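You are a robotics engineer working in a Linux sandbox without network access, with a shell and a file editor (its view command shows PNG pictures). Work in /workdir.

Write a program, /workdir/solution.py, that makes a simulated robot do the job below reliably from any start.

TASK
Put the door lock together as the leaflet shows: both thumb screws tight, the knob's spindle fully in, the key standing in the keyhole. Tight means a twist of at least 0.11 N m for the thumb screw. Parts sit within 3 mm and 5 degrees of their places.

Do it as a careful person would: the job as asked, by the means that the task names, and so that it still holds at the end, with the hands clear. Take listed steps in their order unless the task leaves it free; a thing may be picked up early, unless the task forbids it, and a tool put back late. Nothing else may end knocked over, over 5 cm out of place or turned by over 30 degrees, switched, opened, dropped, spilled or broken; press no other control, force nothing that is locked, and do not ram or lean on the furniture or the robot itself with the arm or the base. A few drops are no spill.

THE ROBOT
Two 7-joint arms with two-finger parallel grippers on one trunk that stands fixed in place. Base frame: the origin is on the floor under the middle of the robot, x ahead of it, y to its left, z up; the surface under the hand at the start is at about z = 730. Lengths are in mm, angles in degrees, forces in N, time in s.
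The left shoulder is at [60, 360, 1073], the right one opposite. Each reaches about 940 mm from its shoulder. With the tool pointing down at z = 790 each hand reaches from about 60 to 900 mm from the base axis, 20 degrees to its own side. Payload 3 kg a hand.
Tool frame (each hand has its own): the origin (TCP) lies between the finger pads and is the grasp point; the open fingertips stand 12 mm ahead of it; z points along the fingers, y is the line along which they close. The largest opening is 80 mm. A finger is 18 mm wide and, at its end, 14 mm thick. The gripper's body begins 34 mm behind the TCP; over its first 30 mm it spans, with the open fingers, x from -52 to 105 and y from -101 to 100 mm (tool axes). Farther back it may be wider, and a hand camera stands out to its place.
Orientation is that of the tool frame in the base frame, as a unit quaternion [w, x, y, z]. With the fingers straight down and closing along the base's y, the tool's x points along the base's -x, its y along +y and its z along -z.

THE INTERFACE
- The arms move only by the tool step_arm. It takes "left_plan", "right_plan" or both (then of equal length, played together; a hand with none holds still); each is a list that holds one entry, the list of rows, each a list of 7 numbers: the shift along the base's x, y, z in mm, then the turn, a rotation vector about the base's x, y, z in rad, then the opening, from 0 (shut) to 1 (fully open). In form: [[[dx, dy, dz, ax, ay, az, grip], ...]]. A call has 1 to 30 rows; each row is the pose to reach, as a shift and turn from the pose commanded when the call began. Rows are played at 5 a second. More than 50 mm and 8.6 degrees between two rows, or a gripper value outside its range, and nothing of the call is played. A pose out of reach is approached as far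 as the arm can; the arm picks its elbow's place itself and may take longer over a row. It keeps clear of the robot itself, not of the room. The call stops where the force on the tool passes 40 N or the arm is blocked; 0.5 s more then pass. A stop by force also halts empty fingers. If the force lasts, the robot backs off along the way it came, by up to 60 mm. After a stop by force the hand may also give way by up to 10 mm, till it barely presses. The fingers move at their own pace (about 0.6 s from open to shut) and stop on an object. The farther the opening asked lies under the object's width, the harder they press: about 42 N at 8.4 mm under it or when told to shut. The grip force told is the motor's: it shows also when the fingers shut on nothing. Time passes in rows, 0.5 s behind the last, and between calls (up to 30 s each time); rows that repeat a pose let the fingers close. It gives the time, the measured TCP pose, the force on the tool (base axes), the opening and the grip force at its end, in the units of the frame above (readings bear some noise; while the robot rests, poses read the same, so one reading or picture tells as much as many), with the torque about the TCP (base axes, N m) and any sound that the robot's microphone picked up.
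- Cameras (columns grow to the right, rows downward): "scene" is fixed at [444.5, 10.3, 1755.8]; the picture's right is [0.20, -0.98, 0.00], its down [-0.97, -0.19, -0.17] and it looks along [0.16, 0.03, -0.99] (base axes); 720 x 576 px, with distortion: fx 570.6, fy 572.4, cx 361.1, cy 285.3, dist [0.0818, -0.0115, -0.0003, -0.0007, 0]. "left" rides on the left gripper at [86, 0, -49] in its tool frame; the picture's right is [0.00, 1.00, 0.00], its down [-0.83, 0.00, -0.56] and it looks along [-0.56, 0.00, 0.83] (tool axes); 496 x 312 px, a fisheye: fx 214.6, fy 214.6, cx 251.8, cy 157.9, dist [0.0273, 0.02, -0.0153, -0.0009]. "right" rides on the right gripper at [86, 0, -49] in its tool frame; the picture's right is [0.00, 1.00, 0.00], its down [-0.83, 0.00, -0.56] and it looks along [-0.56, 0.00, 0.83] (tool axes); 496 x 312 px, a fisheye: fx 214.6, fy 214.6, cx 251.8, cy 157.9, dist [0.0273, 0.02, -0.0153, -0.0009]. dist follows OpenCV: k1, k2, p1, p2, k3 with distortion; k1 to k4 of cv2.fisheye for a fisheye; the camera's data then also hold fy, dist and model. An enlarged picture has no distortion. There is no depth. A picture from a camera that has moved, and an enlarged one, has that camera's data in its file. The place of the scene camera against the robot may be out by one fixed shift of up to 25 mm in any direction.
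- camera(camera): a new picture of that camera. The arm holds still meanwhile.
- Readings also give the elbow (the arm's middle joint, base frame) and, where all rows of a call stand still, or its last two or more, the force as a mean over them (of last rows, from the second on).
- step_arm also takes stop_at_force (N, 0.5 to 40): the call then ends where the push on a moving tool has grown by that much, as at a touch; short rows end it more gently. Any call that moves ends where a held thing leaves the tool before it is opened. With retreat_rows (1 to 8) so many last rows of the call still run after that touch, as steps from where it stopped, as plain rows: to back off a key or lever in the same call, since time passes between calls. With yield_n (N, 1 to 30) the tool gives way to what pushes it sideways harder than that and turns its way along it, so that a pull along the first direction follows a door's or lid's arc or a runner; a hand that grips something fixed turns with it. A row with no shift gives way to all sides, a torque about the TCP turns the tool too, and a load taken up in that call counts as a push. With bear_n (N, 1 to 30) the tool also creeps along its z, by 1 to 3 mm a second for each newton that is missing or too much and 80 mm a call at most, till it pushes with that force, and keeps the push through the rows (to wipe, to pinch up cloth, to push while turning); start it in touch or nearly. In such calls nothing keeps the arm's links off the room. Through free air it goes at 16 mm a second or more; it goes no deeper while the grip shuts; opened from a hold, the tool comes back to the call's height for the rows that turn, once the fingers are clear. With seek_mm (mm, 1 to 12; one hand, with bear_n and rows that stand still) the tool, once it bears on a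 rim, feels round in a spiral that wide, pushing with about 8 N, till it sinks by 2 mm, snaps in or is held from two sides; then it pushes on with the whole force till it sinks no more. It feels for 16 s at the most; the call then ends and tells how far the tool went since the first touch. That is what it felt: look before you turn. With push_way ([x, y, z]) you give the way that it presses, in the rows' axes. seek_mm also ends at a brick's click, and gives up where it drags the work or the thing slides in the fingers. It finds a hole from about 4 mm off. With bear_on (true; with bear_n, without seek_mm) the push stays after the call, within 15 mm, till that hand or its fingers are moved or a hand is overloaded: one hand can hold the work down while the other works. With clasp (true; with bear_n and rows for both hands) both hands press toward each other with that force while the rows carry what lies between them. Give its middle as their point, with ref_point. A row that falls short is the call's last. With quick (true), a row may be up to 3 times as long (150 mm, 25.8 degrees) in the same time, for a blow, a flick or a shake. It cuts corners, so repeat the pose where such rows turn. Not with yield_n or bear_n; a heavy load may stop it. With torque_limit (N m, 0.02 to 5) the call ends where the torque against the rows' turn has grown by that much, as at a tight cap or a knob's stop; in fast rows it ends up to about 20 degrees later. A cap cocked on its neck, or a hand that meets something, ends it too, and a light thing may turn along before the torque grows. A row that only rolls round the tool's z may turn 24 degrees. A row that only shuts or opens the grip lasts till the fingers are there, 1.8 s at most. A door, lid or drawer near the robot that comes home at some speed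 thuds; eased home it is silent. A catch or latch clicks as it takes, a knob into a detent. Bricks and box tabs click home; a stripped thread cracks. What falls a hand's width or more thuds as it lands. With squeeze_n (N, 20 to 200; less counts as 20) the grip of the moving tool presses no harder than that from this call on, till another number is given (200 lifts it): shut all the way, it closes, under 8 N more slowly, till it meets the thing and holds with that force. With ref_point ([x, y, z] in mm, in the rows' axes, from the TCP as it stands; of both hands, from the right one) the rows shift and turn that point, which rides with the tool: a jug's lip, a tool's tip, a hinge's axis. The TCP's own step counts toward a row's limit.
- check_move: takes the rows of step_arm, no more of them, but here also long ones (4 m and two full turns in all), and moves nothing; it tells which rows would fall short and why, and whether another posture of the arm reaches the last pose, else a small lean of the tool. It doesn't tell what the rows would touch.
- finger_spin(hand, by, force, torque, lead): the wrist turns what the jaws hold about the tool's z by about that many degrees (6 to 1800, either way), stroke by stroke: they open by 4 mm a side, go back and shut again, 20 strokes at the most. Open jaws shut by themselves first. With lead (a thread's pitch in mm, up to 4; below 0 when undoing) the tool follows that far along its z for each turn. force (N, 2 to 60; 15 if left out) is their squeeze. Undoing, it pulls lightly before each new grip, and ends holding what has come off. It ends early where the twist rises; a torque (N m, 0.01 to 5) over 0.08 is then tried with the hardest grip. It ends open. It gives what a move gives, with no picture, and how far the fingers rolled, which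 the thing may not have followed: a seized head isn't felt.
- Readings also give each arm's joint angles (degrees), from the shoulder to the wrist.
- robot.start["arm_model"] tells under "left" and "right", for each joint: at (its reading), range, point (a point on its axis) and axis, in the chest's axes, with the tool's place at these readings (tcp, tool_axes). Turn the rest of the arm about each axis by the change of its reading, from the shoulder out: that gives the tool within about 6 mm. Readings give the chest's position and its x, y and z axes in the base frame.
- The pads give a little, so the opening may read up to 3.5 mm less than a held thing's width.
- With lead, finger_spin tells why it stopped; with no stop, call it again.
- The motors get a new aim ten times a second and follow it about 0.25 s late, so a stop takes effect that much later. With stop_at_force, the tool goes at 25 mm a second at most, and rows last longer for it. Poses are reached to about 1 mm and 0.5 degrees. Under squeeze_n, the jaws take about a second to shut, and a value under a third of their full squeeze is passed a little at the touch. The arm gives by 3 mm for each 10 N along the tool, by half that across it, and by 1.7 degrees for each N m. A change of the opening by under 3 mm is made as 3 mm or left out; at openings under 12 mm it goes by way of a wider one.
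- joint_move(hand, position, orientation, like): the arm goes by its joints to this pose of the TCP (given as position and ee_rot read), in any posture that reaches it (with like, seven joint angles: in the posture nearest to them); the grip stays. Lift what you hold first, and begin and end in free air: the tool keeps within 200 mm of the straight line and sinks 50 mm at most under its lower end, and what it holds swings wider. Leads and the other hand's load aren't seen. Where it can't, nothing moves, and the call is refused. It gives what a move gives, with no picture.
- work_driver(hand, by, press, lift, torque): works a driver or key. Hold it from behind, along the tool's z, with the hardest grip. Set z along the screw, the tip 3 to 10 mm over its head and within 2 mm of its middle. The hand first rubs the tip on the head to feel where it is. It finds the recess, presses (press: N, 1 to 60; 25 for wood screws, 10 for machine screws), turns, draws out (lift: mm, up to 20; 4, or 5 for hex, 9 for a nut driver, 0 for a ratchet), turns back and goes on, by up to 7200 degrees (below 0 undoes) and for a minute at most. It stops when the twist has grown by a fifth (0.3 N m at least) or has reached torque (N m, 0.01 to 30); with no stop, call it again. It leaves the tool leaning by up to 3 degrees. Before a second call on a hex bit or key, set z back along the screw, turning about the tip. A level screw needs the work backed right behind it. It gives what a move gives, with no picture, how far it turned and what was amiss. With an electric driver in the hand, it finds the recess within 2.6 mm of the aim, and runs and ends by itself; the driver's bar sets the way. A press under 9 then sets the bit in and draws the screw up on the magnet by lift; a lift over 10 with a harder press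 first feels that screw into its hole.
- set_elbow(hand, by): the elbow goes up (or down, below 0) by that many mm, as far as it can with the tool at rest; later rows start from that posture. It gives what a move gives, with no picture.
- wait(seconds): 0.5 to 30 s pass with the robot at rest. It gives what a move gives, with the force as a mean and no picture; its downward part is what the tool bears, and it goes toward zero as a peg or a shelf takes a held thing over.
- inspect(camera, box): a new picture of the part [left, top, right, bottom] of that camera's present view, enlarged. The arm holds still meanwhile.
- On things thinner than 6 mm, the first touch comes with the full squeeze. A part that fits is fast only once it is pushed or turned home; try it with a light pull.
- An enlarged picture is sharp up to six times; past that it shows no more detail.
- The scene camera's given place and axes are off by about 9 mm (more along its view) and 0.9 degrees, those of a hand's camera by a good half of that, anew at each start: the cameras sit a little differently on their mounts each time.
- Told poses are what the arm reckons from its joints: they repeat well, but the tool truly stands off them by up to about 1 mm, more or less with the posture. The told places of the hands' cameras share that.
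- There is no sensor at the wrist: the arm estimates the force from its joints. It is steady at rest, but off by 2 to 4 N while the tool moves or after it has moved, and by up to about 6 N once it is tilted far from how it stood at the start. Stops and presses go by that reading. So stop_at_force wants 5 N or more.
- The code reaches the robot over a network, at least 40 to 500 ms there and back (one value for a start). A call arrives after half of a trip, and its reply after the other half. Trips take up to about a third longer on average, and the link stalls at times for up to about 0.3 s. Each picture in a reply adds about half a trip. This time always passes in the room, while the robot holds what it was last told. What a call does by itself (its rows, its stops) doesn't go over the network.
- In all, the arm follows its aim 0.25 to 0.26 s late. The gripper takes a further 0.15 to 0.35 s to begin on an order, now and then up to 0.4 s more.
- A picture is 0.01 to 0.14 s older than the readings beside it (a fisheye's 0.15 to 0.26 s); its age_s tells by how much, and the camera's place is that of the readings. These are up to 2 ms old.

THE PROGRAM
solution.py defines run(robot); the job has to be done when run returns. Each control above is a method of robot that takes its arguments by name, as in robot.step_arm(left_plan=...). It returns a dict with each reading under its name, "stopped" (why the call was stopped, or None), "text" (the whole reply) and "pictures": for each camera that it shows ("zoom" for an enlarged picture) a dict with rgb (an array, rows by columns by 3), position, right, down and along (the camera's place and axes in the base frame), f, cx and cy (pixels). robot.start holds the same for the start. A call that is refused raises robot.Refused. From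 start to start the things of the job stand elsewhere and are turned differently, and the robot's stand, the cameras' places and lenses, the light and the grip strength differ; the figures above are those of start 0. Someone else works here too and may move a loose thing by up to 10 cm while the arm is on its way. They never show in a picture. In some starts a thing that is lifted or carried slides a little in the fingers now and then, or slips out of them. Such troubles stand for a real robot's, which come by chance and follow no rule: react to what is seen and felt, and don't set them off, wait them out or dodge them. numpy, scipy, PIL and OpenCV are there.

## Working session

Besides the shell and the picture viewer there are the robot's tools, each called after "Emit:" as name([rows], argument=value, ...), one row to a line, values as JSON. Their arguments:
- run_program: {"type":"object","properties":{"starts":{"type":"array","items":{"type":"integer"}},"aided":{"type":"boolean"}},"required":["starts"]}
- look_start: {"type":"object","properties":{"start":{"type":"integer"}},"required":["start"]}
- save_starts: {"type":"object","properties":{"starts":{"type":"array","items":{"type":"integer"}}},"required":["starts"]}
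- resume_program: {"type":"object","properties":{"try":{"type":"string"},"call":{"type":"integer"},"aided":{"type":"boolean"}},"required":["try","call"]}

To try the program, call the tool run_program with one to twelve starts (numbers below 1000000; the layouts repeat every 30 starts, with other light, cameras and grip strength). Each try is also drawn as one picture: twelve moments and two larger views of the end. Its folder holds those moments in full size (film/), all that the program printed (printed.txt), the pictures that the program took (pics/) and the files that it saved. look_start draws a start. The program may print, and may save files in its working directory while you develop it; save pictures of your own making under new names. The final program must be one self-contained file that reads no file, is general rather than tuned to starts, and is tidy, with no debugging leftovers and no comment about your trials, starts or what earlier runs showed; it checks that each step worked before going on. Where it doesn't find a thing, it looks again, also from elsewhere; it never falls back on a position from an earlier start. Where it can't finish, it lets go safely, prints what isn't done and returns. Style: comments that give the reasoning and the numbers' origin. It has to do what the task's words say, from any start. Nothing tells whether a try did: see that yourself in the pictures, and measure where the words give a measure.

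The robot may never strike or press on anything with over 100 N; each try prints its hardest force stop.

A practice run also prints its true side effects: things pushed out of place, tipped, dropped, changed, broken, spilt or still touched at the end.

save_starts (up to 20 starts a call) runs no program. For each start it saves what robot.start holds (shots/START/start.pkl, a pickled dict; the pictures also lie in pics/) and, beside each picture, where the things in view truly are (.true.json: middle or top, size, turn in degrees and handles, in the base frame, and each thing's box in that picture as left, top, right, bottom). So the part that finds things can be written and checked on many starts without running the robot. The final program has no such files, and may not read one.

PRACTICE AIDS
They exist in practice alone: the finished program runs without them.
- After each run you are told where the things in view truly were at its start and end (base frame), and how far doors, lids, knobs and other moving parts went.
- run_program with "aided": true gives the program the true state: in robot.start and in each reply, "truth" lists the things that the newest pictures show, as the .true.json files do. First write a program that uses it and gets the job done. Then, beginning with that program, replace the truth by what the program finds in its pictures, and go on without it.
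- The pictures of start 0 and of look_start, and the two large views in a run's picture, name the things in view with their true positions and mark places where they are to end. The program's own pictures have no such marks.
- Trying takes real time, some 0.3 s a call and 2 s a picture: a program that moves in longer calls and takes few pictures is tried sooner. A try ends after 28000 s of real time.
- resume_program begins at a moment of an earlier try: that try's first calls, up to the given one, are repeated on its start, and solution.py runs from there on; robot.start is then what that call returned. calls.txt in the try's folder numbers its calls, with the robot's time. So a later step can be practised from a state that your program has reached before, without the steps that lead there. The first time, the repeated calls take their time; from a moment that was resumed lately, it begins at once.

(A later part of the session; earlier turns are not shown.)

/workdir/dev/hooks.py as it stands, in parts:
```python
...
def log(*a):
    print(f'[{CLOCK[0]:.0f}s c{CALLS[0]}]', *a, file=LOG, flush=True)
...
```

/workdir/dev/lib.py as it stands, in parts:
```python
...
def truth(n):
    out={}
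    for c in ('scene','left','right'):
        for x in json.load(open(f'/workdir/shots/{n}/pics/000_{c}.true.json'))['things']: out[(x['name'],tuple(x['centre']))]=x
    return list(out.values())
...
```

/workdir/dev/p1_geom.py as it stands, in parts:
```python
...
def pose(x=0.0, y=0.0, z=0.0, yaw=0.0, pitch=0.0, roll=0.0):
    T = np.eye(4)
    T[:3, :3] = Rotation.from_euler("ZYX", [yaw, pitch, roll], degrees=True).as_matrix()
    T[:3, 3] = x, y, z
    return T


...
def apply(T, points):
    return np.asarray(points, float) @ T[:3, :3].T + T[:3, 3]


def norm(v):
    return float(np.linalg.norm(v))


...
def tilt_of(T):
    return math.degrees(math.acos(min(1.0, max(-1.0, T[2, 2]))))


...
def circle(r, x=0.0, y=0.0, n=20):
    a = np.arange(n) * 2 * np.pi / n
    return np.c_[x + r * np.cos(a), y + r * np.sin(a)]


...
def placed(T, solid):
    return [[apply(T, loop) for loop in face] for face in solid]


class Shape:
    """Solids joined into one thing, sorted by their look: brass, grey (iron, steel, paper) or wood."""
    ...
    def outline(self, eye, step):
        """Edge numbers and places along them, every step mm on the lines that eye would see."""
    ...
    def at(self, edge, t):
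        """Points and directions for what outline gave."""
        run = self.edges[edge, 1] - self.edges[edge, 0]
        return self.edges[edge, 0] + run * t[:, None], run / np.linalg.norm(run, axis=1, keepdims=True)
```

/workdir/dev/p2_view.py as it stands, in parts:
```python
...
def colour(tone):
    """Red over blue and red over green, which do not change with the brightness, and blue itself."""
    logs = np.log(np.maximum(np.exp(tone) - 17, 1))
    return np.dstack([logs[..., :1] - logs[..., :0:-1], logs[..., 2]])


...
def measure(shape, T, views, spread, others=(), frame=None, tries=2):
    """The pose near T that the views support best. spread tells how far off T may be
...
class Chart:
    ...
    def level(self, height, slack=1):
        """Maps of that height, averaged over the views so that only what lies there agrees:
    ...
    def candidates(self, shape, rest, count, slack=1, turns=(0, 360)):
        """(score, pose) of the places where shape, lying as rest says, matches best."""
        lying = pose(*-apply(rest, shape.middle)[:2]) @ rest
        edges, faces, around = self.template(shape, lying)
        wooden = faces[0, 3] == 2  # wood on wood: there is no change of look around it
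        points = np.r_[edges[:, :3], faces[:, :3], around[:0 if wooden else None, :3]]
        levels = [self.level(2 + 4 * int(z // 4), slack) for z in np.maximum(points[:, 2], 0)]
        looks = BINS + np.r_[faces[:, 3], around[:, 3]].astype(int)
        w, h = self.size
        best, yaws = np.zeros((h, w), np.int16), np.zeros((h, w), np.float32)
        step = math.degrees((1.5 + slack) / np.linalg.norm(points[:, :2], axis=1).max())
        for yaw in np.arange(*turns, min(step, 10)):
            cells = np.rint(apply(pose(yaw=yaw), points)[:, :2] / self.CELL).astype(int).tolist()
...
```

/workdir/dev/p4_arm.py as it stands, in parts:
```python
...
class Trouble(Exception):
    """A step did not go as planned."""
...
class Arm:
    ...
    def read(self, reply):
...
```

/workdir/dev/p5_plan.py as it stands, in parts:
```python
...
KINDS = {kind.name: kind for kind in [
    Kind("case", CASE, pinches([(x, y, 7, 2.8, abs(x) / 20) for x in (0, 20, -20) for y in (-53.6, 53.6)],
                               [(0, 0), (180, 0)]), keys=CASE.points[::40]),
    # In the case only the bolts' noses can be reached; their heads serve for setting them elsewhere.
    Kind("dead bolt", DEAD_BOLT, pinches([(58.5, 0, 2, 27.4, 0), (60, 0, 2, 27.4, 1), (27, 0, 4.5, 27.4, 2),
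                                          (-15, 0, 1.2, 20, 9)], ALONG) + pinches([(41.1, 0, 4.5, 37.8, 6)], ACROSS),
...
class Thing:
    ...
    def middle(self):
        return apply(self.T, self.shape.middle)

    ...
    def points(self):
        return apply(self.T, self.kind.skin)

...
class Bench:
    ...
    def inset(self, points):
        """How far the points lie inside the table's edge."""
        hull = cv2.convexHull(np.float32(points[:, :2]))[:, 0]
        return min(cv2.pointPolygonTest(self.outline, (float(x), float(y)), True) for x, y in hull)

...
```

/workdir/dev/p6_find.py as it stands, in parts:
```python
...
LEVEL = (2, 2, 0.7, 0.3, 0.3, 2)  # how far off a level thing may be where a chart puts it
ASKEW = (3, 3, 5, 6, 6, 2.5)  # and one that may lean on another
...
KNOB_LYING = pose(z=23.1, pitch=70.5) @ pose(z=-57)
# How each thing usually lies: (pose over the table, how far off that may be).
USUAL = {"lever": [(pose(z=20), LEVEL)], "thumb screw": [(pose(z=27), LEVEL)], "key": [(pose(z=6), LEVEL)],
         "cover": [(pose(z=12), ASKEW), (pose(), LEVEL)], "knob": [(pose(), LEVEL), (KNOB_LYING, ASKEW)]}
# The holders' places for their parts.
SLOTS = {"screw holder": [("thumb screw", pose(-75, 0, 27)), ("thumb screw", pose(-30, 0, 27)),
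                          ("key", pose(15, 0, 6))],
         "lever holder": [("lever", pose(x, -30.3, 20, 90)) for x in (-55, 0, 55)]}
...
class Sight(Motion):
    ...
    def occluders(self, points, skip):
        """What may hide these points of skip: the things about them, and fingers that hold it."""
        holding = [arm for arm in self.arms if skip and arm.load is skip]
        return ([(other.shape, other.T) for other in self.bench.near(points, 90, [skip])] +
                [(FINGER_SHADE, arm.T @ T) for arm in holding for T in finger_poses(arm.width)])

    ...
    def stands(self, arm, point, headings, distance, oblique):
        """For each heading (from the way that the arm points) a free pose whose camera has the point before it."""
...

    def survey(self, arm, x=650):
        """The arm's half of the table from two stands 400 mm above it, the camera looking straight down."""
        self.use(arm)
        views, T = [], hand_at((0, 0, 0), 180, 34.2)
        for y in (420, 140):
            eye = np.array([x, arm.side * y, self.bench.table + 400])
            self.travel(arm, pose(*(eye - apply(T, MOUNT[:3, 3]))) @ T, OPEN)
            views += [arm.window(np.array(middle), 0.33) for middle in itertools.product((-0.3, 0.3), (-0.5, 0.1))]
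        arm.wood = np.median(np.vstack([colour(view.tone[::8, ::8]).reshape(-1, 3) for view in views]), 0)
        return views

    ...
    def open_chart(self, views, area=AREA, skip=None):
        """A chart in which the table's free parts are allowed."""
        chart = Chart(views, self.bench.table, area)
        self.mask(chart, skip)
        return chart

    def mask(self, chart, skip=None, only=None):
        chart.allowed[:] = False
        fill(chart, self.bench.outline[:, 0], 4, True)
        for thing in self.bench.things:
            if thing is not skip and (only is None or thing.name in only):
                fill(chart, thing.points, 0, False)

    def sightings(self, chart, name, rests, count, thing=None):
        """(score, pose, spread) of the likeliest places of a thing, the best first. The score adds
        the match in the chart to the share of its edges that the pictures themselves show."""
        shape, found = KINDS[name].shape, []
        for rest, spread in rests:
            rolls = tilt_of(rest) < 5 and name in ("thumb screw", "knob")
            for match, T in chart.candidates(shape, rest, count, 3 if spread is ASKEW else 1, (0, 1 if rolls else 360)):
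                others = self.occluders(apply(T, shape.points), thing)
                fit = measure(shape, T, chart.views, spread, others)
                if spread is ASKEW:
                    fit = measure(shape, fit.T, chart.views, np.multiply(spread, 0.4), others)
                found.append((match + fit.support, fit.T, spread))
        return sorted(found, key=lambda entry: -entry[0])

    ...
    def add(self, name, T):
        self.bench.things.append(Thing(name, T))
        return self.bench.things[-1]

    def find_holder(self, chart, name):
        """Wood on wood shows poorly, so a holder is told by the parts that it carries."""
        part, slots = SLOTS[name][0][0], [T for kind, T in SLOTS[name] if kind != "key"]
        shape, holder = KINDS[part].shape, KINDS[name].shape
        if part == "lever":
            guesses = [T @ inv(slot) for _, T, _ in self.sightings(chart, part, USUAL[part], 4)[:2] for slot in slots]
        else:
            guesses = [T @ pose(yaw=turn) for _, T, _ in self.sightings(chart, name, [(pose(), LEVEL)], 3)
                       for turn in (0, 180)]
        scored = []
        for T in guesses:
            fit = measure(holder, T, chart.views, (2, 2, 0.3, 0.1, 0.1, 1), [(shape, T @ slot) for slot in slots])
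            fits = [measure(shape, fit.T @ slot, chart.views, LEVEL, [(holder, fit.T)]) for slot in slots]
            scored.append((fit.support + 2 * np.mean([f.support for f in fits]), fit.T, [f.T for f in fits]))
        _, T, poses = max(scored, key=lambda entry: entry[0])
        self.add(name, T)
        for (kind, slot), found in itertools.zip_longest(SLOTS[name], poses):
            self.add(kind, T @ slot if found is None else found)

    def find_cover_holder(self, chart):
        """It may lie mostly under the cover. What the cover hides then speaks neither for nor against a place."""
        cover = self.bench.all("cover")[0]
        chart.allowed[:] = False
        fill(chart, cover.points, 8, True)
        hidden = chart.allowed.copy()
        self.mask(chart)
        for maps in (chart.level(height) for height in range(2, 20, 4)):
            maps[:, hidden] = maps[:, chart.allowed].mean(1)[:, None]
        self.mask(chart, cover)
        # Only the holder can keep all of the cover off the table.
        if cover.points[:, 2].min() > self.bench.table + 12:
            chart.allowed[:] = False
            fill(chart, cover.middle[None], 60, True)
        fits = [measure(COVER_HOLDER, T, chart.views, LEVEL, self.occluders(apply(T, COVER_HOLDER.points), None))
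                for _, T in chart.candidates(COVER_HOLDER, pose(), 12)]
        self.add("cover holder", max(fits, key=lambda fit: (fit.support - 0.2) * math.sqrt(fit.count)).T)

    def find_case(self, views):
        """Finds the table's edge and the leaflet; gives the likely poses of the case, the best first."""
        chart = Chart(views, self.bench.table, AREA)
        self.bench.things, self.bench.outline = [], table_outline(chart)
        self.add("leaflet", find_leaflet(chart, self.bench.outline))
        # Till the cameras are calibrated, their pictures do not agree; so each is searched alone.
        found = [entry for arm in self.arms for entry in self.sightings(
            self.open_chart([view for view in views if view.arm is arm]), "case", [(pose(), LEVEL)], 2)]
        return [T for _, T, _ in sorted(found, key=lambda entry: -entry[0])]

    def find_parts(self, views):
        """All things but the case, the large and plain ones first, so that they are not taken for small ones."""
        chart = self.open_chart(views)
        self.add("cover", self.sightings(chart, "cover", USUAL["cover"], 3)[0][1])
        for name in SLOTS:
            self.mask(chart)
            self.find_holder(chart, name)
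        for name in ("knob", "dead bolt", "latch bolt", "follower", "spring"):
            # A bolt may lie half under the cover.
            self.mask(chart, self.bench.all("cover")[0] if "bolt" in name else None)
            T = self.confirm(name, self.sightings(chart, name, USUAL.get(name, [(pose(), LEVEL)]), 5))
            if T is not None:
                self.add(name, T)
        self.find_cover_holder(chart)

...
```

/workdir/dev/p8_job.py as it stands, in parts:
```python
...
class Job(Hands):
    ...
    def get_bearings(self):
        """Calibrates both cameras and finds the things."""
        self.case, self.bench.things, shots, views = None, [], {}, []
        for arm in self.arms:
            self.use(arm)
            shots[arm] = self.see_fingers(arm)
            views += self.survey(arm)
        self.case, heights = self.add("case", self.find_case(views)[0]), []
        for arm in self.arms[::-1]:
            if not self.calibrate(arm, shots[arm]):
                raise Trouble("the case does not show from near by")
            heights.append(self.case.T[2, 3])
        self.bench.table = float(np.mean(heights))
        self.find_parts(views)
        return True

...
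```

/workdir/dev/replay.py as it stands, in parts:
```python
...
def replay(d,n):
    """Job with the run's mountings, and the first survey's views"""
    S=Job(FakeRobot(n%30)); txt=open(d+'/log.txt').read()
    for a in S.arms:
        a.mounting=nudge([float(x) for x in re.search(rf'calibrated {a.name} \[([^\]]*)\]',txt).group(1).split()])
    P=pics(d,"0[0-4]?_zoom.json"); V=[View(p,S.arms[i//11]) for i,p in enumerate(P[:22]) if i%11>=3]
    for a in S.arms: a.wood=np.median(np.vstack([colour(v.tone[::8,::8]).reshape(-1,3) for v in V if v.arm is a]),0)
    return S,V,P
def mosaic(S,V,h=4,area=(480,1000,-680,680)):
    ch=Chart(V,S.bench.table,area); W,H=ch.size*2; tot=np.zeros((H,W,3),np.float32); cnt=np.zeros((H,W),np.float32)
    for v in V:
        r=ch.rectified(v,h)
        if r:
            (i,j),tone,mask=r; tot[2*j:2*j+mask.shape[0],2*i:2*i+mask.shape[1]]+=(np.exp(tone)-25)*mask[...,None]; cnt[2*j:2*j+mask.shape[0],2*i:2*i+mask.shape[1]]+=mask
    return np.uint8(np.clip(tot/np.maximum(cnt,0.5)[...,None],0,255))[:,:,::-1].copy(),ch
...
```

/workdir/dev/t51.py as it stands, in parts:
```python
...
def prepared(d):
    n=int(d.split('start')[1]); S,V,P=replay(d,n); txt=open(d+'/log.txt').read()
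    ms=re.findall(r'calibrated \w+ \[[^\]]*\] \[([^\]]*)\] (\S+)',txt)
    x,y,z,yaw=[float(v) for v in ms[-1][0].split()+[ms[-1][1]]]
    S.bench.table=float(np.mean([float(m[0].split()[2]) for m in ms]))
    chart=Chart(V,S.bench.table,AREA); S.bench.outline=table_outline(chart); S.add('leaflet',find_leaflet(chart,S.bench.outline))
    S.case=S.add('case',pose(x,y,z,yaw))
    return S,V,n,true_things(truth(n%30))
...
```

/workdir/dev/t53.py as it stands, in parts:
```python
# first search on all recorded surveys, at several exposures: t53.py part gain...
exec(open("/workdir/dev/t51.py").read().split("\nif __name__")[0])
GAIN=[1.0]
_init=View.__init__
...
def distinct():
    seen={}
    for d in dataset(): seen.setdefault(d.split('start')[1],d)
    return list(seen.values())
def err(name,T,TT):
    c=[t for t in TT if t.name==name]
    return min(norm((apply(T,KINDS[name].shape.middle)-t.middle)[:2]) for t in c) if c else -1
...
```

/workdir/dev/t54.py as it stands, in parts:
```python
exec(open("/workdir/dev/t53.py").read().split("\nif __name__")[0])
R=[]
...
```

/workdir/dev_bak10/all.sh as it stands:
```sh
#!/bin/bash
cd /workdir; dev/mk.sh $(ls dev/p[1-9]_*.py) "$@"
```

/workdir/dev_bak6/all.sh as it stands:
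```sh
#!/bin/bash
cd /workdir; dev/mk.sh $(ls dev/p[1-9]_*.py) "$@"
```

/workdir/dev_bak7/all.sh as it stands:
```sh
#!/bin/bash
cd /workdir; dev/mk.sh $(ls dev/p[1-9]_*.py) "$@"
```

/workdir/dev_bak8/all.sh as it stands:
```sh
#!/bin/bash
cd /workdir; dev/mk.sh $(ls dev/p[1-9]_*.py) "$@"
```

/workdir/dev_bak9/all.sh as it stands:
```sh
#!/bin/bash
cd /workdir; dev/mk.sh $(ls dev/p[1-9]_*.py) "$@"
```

```bash
cd /workdir; cat > dev/ed2.py <<'E'
def sub(f,a,b):
    f='dev/'+f+'.py'; s=open(f).read(); assert s.count(a)==1,(f,a,s.count(a)); open(f,'w').write(s.replace(a,b))
sub('p2_view','''    logs = np.log(np.maximum(np.exp(tone) - 17, 1))
    return np.dstack([logs[..., :1] - logs[..., :0:-1], logs[..., 2]])
''','''    red, green, blue = np.moveaxis(np.log(np.maximum(np.exp(tone) - 17, 1)), -1, 0)
    # A bright camera cuts off the wood's red, and then its green. They are made up by wood's usual
    # ratios (as logarithms, 0.34 for green over blue and 0.6 of that for red over green); white stays white.
    full = math.log(255)
    green = np.where((green > full) & (blue < full - 0.06), np.maximum(green, blue + 0.34), green)
    red = np.where(red > full, np.maximum(red, green + 0.6 * np.minimum(green - blue, 0.4)), red)
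    return np.dstack([red - blue, red - green, blue])
''')
sub('p2_view','''wooden = faces[0, 3] == 2  #''','''wooden = 2 in faces[:, 3]  #''')
sub('p1_geom','''        return self.edges[edge, 0] + run * t[:, None], run / np.linalg.norm(run, axis=1, keepdims=True)
''','''        return self.edges[edge, 0] + run * t[:, None], run / np.linalg.norm(run, axis=1, keepdims=True)


def joined(parts):
    """(shape, pose) pairs as one Shape."""
    return Shape(*([placed(T, [face for face, its in shape.faces if its == look]) for shape, T in parts]
                   for look in range(3)))
''')
E
python3 dev/ed2.py; cat > dev/t55.py <<'E'
exec(open("/workdir/dev/t53.py").read().split("\nif __name__")[0])
part=int(sys.argv[1]); only=os.environ.get('ONLY','').split()
for g in map(float,sys.argv[2:]):
    for d in [d for d in distinct() if not only or d.split('start')[1] in only][part::2]:
        GAIN[0]=1; S,V,P=replay(d,int(d.split('start')[1])); mean=np.mean([v.rgb.mean() for v in V])
        if mean>155 and g!=1: continue
        GAIN[0]=g; S,V,n,TT=prepared(d); chart=S.open_chart(V)
        ins=min(S.bench.inset(t.middle[None]) for t in TT if t.name!='leaflet')
        cs=S.sightings(chart,'cover',USUAL['cover'],3); good=[s for s,T,_ in cs if err('cover',T,TT)<8]; bad=[s for s,T,_ in cs if err('cover',T,TT)>20]
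        out=f'{g} {n} ins {ins:.0f} leaf {err("leaflet",S.bench.things[0].T,TT):.0f} cover {max(good,default=0):.2f}/{max(bad,default=0):.2f}'
        S.add('cover',cs[0][1])
        for name in SLOTS:
            S.mask(chart); parts=[(KINDS[k].shape,T) for k,T in SLOTS[name]]; holder=KINDS[name].shape
            full=joined([(holder,np.eye(4)),*parts]); res=[]
            for m,T in chart.candidates(full,pose(),4):
                T=measure(full,T,V,(2,2,0.3,0.1,0.1,1)).T
                fits=[measure(sh,T@slot,V,LEVEL,[(holder,T)]) for sh,slot in parts]
                res.append((m,np.mean([f.support for f in fits]),err(name,T,TT),T))
            k=[i for i,r in enumerate(res) if 0<=r[2]<7]
            out+=f' | {name[:5]} rank {k[:1]} '+' '.join(f'{r[0]:.2f}/{r[1]:.2f}' for r in res[:3])
            S.add(name,res[k[0] if k else 0][3])
        print(out,flush=True)
E
(OMP_NUM_THREADS=1 python3 dev/t55.py 0 1 1.55 > out/t53_0.txt 2>&1 &) ; OMP_NUM_THREADS=1 timeout 570 python3 dev/t55.py 1 1 1.55 > out/t53_1.txt 2>&1; sleep 10; sort -n -k1,1 -k2,2 out/t53_?.txt
```

```text
1.0 120 ins 52 leaf -1 cover 1.35/0.70 | screw rank [0] 0.74/0.65 0.48/0.50 0.45/0.37 | lever rank [0] 0.79/0.80 0.57/0.58 0.55/0.55
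1.0 121 ins 49 leaf -1 cover 1.32/0.62 | screw rank [0] 0.73/0.52 0.46/0.38 0.46/0.21 | lever rank [0] 0.74/0.72 0.55/0.50 0.55/0.49
1.0 123 ins 52 leaf -1 cover 1.27/0.67 | screw rank [0] 0.71/0.61 0.47/0.49 0.43/0.33 | lever rank [0] 0.71/0.53 0.51/0.35 0.49/0.39
1.0 127 ins 58 leaf -1 cover 1.15/0.56 | screw rank [0] 0.73/0.48 0.50/0.37 0.46/0.30 | lever rank [0] 0.77/0.58 0.55/0.42 0.53/0.38
1.0 129 ins 12 leaf -1 cover 1.29/0.67 | screw rank [0] 0.69/0.70 0.49/0.58 0.43/0.41 | lever rank [0] 0.78/0.77 0.58/0.59 0.55/0.51
1.0 131 ins 52 leaf -1 cover 1.26/0.51 | screw rank [0] 0.74/0.68 0.45/0.50 0.44/0.16 | lever rank [0] 0.74/0.67 0.54/0.49 0.53/0.43
1.0 132 ins 56 leaf -1 cover 1.24/0.51 | screw rank [0] 0.67/0.53 0.44/0.42 0.42/0.26 | lever rank [0] 0.73/0.52 0.53/0.34 0.52/0.39
1.0 133 ins 50 leaf -1 cover 1.33/0.60 | screw rank [0] 0.74/0.37 0.46/0.26 0.44/0.20 | lever rank [] 0.75/0.70 0.54/0.50 0.54/0.49
1.0 134 ins 48 leaf -1 cover 1.44/0.55 | screw rank [0] 0.68/0.67 0.51/0.50 0.42/0.36 | lever rank [0] 0.71/0.62 0.54/0.44 0.52/0.42
1.0 135 ins 88 leaf -1 cover 1.43/0.60 | screw rank [0] 0.73/0.62 0.48/0.17 0.48/0.47 | lever rank [0] 0.76/0.67 0.55/0.45 0.55/0.50
1.0 137 ins 17 leaf -1 cover 1.46/0.56 | screw rank [0] 0.69/0.57 0.46/0.53 0.41/0.37 | lever rank [] 0.76/0.63 0.56/0.55 0.52/0.41
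1.0 138 ins 54 leaf -1 cover 1.26/0.00 | screw rank [0] 0.68/0.58 0.49/0.46 0.43/0.28 | lever rank [0] 0.67/0.45 0.50/0.37 0.49/0.32
1.0 140 ins 69 leaf 8 cover 1.23/0.65 | screw rank [0] 0.70/0.75 0.47/0.62 0.43/0.42 | lever rank [] 0.72/0.50 0.51/0.34 0.51/0.35
1.0 141 ins 40 leaf -1 cover 1.36/0.63 | screw rank [0] 0.65/0.66 0.48/0.52 0.44/0.32 | lever rank [] 0.75/0.69 0.54/0.46 0.54/0.48
1.0 142 ins 31 leaf -1 cover 1.45/0.64 | screw rank [0] 0.67/0.68 0.45/0.55 0.44/0.20 | lever rank [0] 0.72/0.72 0.53/0.50 0.53/0.51
1.0 143 ins 37 leaf -1 cover 1.19/0.59 | screw rank [0] 0.70/0.55 0.46/0.43 0.42/0.31 | lever rank [0] 0.76/0.63 0.55/0.46 0.52/0.41
1.0 144 ins 39 leaf 4 cover 1.32/0.57 | screw rank [0] 0.74/0.56 0.46/0.41 0.45/0.27 | lever rank [0] 0.75/0.68 0.54/0.47 0.51/0.45
1.0 145 ins 59 leaf -1 cover 1.20/0.57 | screw rank [0] 0.73/0.57 0.49/0.39 0.44/0.35 | lever rank [] 0.69/0.55 0.53/0.40 0.49/0.41
1.0 146 ins 19 leaf -1 cover 1.09/0.62 | screw rank [0] 0.70/0.66 0.49/0.50 0.46/0.36 | lever rank [0] 0.75/0.66 0.54/0.45 0.54/0.46
1.0 147 ins 22 leaf -1 cover 1.22/0.53 | screw rank [0] 0.71/0.77 0.45/0.41 0.44/0.36 | lever rank [] 0.77/0.68 0.54/0.46 0.51/0.46
1.0 148 ins 27 leaf -1 cover 1.24/0.54 | screw rank [0] 0.69/0.51 0.46/0.36 0.44/0.17 | lever rank [] 0.75/0.71 0.54/0.50 0.52/0.48
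1.0 149 ins 37 leaf -1 cover 1.36/0.58 | screw rank [0] 0.72/0.73 0.47/0.58 0.44/0.38 | lever rank [0] 0.73/0.65 0.54/0.43 0.54/0.50
1.0 151 ins 50 leaf -1 cover 1.19/0.59 | screw rank [0] 0.71/0.48 0.46/0.36 0.44/0.27 | lever rank [0] 0.74/0.69 0.55/0.46 0.53/0.47
1.0 154 ins 72 leaf -1 cover 1.39/0.64 | screw rank [0] 0.70/0.56 0.47/0.42 0.44/0.28 | lever rank [] 0.75/0.70 0.55/0.49 0.54/0.48
1.0 157 ins 57 leaf -1 cover 1.20/0.57 | screw rank [0] 0.74/0.49 0.49/0.43 0.46/0.28 | lever rank [0] 0.73/0.52 0.54/0.38 0.52/0.33
1.0 160 ins 67 leaf -1 cover 1.12/0.62 | screw rank [0] 0.72/0.57 0.47/0.44 0.44/0.31 | lever rank [0] 0.74/0.62 0.53/0.42 0.51/0.41
1.0 166 ins 31 leaf -1 cover 1.26/0.48 | screw rank [0] 0.67/0.53 0.43/0.33 0.41/0.37 | lever rank [0] 0.75/0.62 0.53/0.43 0.53/0.40
1.0 168 ins 52 leaf -1 cover 1.35/0.42 | screw rank [0] 0.73/0.53 0.50/0.48 0.46/0.37 | lever rank [0] 0.68/0.39 0.50/0.27 0.48/0.29
1.0 171 ins 40 leaf -1 cover 1.20/0.61 | screw rank [0] 0.71/0.70 0.49/0.54 0.44/0.34 | lever rank [] 0.75/0.56 0.53/0.37 0.52/0.40
1.0 175 ins 59 leaf -1 cover 1.25/0.61 | screw rank [0] 0.59/0.57 0.41/0.22 0.41/0.40 | lever rank [] 0.75/0.71 0.55/0.53 0.54/0.48
1.0 178 ins 25 leaf -1 cover 1.41/0.60 | screw rank [0] 0.72/0.60 0.45/0.47 0.45/0.22 | lever rank [] 0.75/0.69 0.53/0.50 0.53/0.46
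1.0 184 ins 72 leaf -1 cover 1.27/0.55 | screw rank [0] 0.67/0.42 0.43/0.33 0.41/0.19 | lever rank [] 0.76/0.77 0.56/0.54 0.56/0.54
1.55 120 ins 55 leaf -1 cover 1.38/0.73 | screw rank [0] 0.69/0.69 0.44/0.56 0.42/0.20 | lever rank [0] 0.81/0.81 0.58/0.58 0.56/0.56
1.55 121 ins 49 leaf -1 cover 1.30/0.63 | screw rank [0] 0.73/0.51 0.47/0.37 0.45/0.25 | lever rank [0] 0.75/0.72 0.56/0.50 0.55/0.50
1.55 123 ins 52 leaf -1 cover 1.35/0.64 | screw rank [0] 0.62/0.70 0.38/0.57 0.37/0.19 | lever rank [0] 0.72/0.54 0.51/0.35 0.50/0.41
1.55 127 ins 58 leaf -1 cover 1.20/0.57 | screw rank [0] 0.73/0.50 0.50/0.37 0.46/0.30 | lever rank [0] 0.79/0.61 0.56/0.44 0.54/0.41
1.55 129 ins 73 leaf -1 cover 1.31/0.66 | screw rank [0] 0.66/0.77 0.49/0.48 0.43/0.38 | lever rank [0] 0.79/0.77 0.58/0.60 0.55/0.52
1.55 131 ins 52 leaf -1 cover 1.26/0.58 | screw rank [0] 0.71/0.69 0.43/0.19 0.43/0.21 | lever rank [0] 0.75/0.69 0.56/0.50 0.54/0.45
1.55 132 ins 56 leaf -1 cover 1.28/0.51 | screw rank [0] 0.61/0.52 0.42/0.40 0.41/0.24 | lever rank [0] 0.75/0.52 0.54/0.36 0.53/0.40
1.55 133 ins 50 leaf -1 cover 1.36/0.61 | screw rank [0] 0.72/0.38 0.44/0.21 0.44/0.21 | lever rank [] 0.77/0.72 0.55/0.51 0.55/0.51
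1.55 134 ins 47 leaf -1 cover 1.48/0.56 | screw rank [0] 0.62/0.66 0.45/0.47 0.40/0.25 | lever rank [0] 0.73/0.64 0.54/0.44 0.53/0.42
1.55 135 ins 88 leaf -1 cover 1.39/0.55 | screw rank [0] 0.70/0.62 0.48/0.23 0.43/0.47 | lever rank [0] 0.76/0.69 0.56/0.47 0.55/0.53
1.55 137 ins 17 leaf -1 cover 1.45/0.57 | screw rank [0] 0.64/0.70 0.41/0.53 0.41/0.17 | lever rank [] 0.78/0.65 0.57/0.57 0.53/0.43
1.55 138 ins -4 leaf -1 cover 1.29/0.00 | screw rank [0] 0.62/0.51 0.46/0.52 0.41/0.24 | lever rank [0] 0.67/0.48 0.50/0.35 0.49/0.30
1.55 140 ins 68 leaf 8 cover 1.30/0.66 | screw rank [0] 0.69/0.77 0.46/0.61 0.43/0.36 | lever rank [] 0.75/0.51 0.53/0.34 0.52/0.35
1.55 141 ins 41 leaf -1 cover 1.34/0.65 | screw rank [0] 0.57/0.65 0.42/0.50 0.38/0.33 | lever rank [] 0.75/0.69 0.54/0.47 0.54/0.48
1.55 142 ins 31 leaf -1 cover 1.43/0.61 | screw rank [0] 0.63/0.66 0.41/0.38 0.41/0.22 | lever rank [0] 0.73/0.73 0.54/0.49 0.54/0.53
1.55 143 ins 36 leaf -1 cover 1.17/0.62 | screw rank [0] 0.68/0.60 0.46/0.48 0.42/0.37 | lever rank [0] 0.76/0.64 0.55/0.47 0.53/0.42
1.55 144 ins 39 leaf 158 cover 1.43/0.44 | screw rank [0] 0.68/0.57 0.41/0.16 0.40/0.29 | lever rank [0] 0.76/0.70 0.55/0.48 0.52/0.45
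1.55 145 ins 59 leaf -1 cover 1.18/0.57 | screw rank [0] 0.70/0.58 0.45/0.43 0.43/0.37 | lever rank [] 0.70/0.56 0.54/0.42 0.50/0.41
1.55 146 ins 19 leaf -1 cover 1.18/0.61 | screw rank [0] 0.64/0.67 0.44/0.50 0.41/0.34 | lever rank [0] 0.76/0.67 0.56/0.46 0.55/0.46
1.55 147 ins 24 leaf -1 cover 1.29/0.52 | screw rank [0] 0.72/0.79 0.46/0.41 0.44/0.60 | lever rank [] 0.78/0.70 0.55/0.46 0.52/0.47
1.55 148 ins -1 leaf -1 cover 1.27/0.57 | screw rank [0] 0.58/0.50 0.44/0.19 0.41/0.19 | lever rank [] 0.76/0.72 0.55/0.53 0.53/0.47
1.55 149 ins 37 leaf -1 cover 1.39/0.58 | screw rank [0] 0.70/0.59 0.45/0.58 0.44/0.37 | lever rank [0] 0.75/0.66 0.55/0.50 0.55/0.43
1.55 151 ins 51 leaf -1 cover 1.19/0.57 | screw rank [0] 0.70/0.47 0.46/0.36 0.44/0.28 | lever rank [0] 0.74/0.69 0.54/0.48 0.52/0.48
1.55 154 ins 72 leaf -1 cover 1.39/0.69 | screw rank [0] 0.67/0.56 0.42/0.45 0.42/0.23 | lever rank [] 0.77/0.72 0.56/0.49 0.55/0.50
1.55 157 ins 57 leaf -1 cover 1.18/0.57 | screw rank [0] 0.72/0.54 0.48/0.45 0.44/0.28 | lever rank [0] 0.74/0.54 0.55/0.40 0.52/0.34
1.55 160 ins 67 leaf -1 cover 1.13/0.62 | screw rank [0] 0.68/0.64 0.42/0.50 0.42/0.24 | lever rank [0] 0.74/0.63 0.54/0.45 0.51/0.43
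1.55 166 ins 33 leaf -1 cover 1.30/0.49 | screw rank [0] 0.60/0.57 0.41/0.17 0.39/0.16 | lever rank [0] 0.76/0.63 0.54/0.44 0.53/0.41
1.55 168 ins 52 leaf -1 cover 1.37/0.00 | screw rank [0] 0.73/0.65 0.49/0.37 0.45/0.36 | lever rank [0] 0.70/0.39 0.51/0.26 0.49/0.29
1.55 171 ins 40 leaf -1 cover 1.25/0.62 | screw rank [0] 0.72/0.72 0.49/0.56 0.45/0.23 | lever rank [] 0.76/0.56 0.54/0.37 0.53/0.39
1.55 178 ins 26 leaf -1 cover 1.33/0.57 | screw rank [0] 0.60/0.58 0.45/0.22 0.42/0.21 | lever rank [] 0.76/0.70 0.54/0.49 0.53/0.46
1.55 184 ins 74 leaf -1 cover 1.28/0.57 | screw rank [0] 0.60/0.49 0.40/0.22 0.38/0.17 | lever rank [] 0.76/0.78 0.56/0.54 0.56/0.54
```

```bash
cd /workdir; cat > dev/ed3.py <<'E'
def sub(f,a,b):
    f='dev/'+f+'.py'; s=open(f).read(); assert s.count(a)==1,(f,a,s.count(a)); open(f,'w').write(s.replace(a,b))
s=open('dev/p6_find.py').read()
a=s.index('    def find_holder(self'); b=s.index('    def find_cover_holder(self')
s=s[:a]+'''    def find_holder(self, chart, name):
        """Wood on wood shows poorly, so a holder is searched for together with the parts that it carries."""
        shape = joined([(KINDS[name].shape, pose()), *((KINDS[part].shape, slot) for part, slot in SLOTS[name])])
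        match, T = chart.candidates(shape, pose(), 1)[0]
        if match < 0.52:  # the holder matches by about 0.7; grain, or the leaflet's foot, by up to 0.5
            raise Trouble(f"the {name} does not show")
        T = measure(shape, T, chart.views, (2, 2, 0.3, 0.1, 0.1, 1)).T
        self.add(name, T)
        for part, slot in SLOTS[name]:
            self.add(part, T @ slot)

'''+s[b:]
open('dev/p6_find.py','w').write(s)
sub('p6_find','''# How each thing usually lies: (pose over the table, how far off that may be).
USUAL = {"lever": [(pose(z=20), LEVEL)], "thumb screw": [(pose(z=27), LEVEL)], "key": [(pose(z=6), LEVEL)],
         "cover": [(pose(z=12), ASKEW), (pose(), LEVEL)], "knob": [(pose(), LEVEL), (KNOB_LYING, ASKEW)]}
''','''# How things usually lie: (pose over the table, how far off that may be). The cover may lean on its holder.
FLAT = [(pose(), LEVEL)]
USUAL = {"cover": [(pose(z=12), ASKEW), *FLAT], "knob": [*FLAT, (KNOB_LYING, ASKEW)]}
''')
sub('p6_find','''    def sightings(self, chart, name, rests, count, thing=None):''','''    def sightings(self, chart, name, count):''')
sub('p6_find','''        for rest, spread in rests:
            rolls = tilt_of(rest) < 5 and name in ("thumb screw", "knob")
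            for match, T in chart.candidates(shape, rest, count, 3 if spread is ASKEW else 1, (0, 1 if rolls else 360)):
                others = self.occluders(apply(T, shape.points), thing)
''','''        for rest, spread in USUAL.get(name, FLAT):
            turns = 0, 1 if name == "knob" and spread is LEVEL else 360  # upright, the knob is round from above
            for match, T in chart.candidates(shape, rest, count, 3 if spread is ASKEW else 1, turns):
                others = self.occluders(apply(T, shape.points), None)
''')
sub('p6_find','''"case", [(pose(), LEVEL)], 2)]''','''"case", 2)]''')
sub('p6_find','''        self.add("cover", self.sightings(chart, "cover", USUAL["cover"], 3)[0][1])
''','''        score, T, _ = self.sightings(chart, "cover", 3)[0]
        if score < 0.85:  # the cover scores about 1.3; any other place up to 0.75
            raise Trouble("the cover does not show")
        self.add("cover", T)
''')
sub('p6_find','self.sightings(chart, name, USUAL.get(name, [(pose(), LEVEL)]), 5))','self.sightings(chart, name, 5))')
sub('p8_job','''        """Calibrates both cameras and finds the things."""''','''        """Calibrates both cameras and finds the things; a further go looks from other stands."""''')
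sub('p8_job','views += self.survey(arm)','views += self.survey(arm, (650, 700, 610)[self.attempt % 3])')
sub('p6_find','def survey(self, arm, x=650):','def survey(self, arm, x):')
E
python3 dev/ed3.py; grep -n "sightings(\|open_chart(" dev/p*.py; cat > dev/t56.py <<'E'
exec(open("/workdir/dev/t53.py").read().split("\nif __name__")[0])
ims=[]
for n,g in ((129,1),(129,1.55),(144,1.55),(148,1.55),(175,1),(137,1)):
    GAIN[0]=g; d=[d for d in distinct() if d.endswith(f'start{n}')][0]; S,V,n,TT=prepared(d)
    im,ch=mosaic(S,V,2); w=cv2.resize(np.uint8(ch.level(2)[-2])*2,None,fx=2,fy=2); im2=cv2.cvtColor(w,cv2.COLOR_GRAY2BGR)
    for x in (im,im2):
        cv2.polylines(x,[np.int32(S.bench.outline[:,0]-ch.origin)],True,(0,255,0),3)
        for p in S.bench.things[0].points[::3]:
            if p[2]<735: cv2.circle(x,tuple(np.int32(p[:2]-ch.origin)),2,(0,0,255),-1)
    ims.append(np.hstack([cv2.resize(cv2.rotate(cv2.flip(x,1),cv2.ROTATE_90_CLOCKWISE),None,fx=.55,fy=.55) for x in (im,im2)]))
cv2.imwrite('/workdir/out/m.png',np.vstack(ims))
print([n for n in range(30) if not any(t['name']=='lever holder' for t in truth(n))])
E
OMP_NUM_THREADS=1 python3 dev/t56.py
```

```text
dev/p6_find.py:243:    def open_chart(self, views, area=AREA, skip=None):
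dev/p6_find.py:256:    def sightings(self, chart, name, count):
dev/p6_find.py:325:        found = [entry for arm in self.arms for entry in self.sightings(
dev/p6_find.py:326:            self.open_chart([view for view in views if view.arm is arm]), "case", 2)]
dev/p6_find.py:331:        chart = self.open_chart(views)
dev/p6_find.py:332:        score, T, _ = self.sightings(chart, "cover", 3)[0]
dev/p6_find.py:342:            T = self.confirm(name, self.sightings(chart, name, 5))
[4, 6, 13, 17, 20, 21, 25, 27, 28]
```

View /workdir/out/m.png

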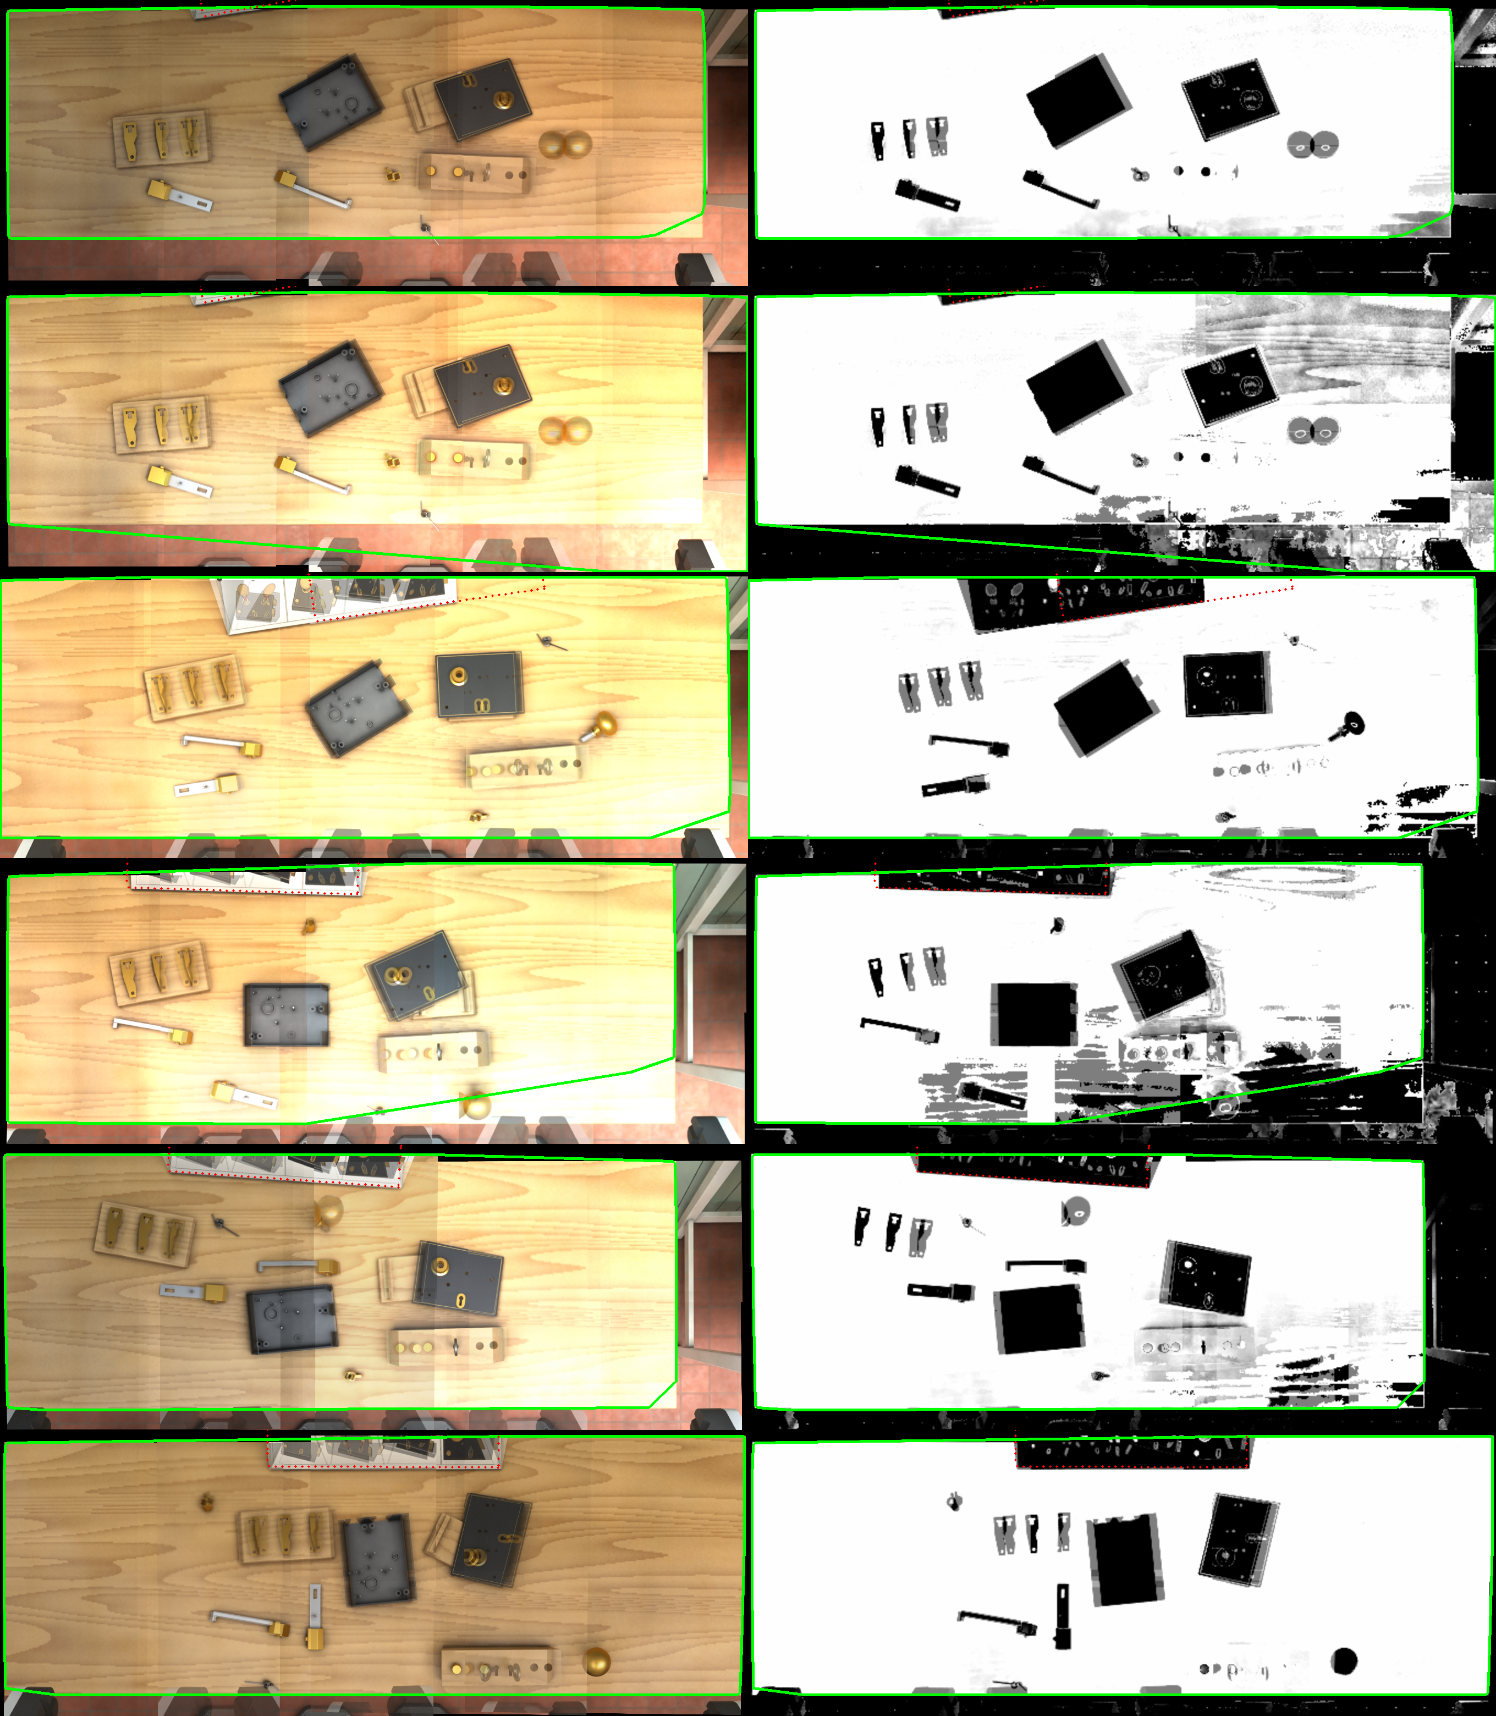

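```bash
cd /workdir && ls && wc -l dev/p*.py && cat dev/all.sh && grep -n "open_chart" dev/*.py | head -30
```

```text
dev
dev_bak10
dev_bak11
dev_bak5
dev_bak6
dev_bak7
dev_bak8
dev_bak9
out
pics
runs
shots
solution.py
start0
   259 dev/p1_geom.py
   400 dev/p2_view.py
    86 dev/p3_models.py
   248 dev/p4_arm.py
   410 dev/p5_plan.py
   446 dev/p6_find.py
   180 dev/p7_hands.py
   293 dev/p8_job.py
  2322 total
#!/bin/bash
cd /workdir; python3 - $(ls dev/p[1-9]_*.py) "$@" <<'P'
import sys,ast
s='\n\n\n'.join(open(f).read().strip('\n') for f in sys.argv[1:])+'\n'
ast.parse(s); open('solution.py','w').write(s)
P
dev/p6_find.py:243:    def open_chart(self, views, area=AREA, skip=None):
dev/p6_find.py:326:            self.open_chart([view for view in views if view.arm is arm]), "case", 2)]
dev/p6_find.py:331:        chart = self.open_chart(views)
dev/t50.py:10:chart=S.open_chart(V)
dev/t55.py:7:        GAIN[0]=g; S,V,n,TT=prepared(d); chart=S.open_chart(V)
```

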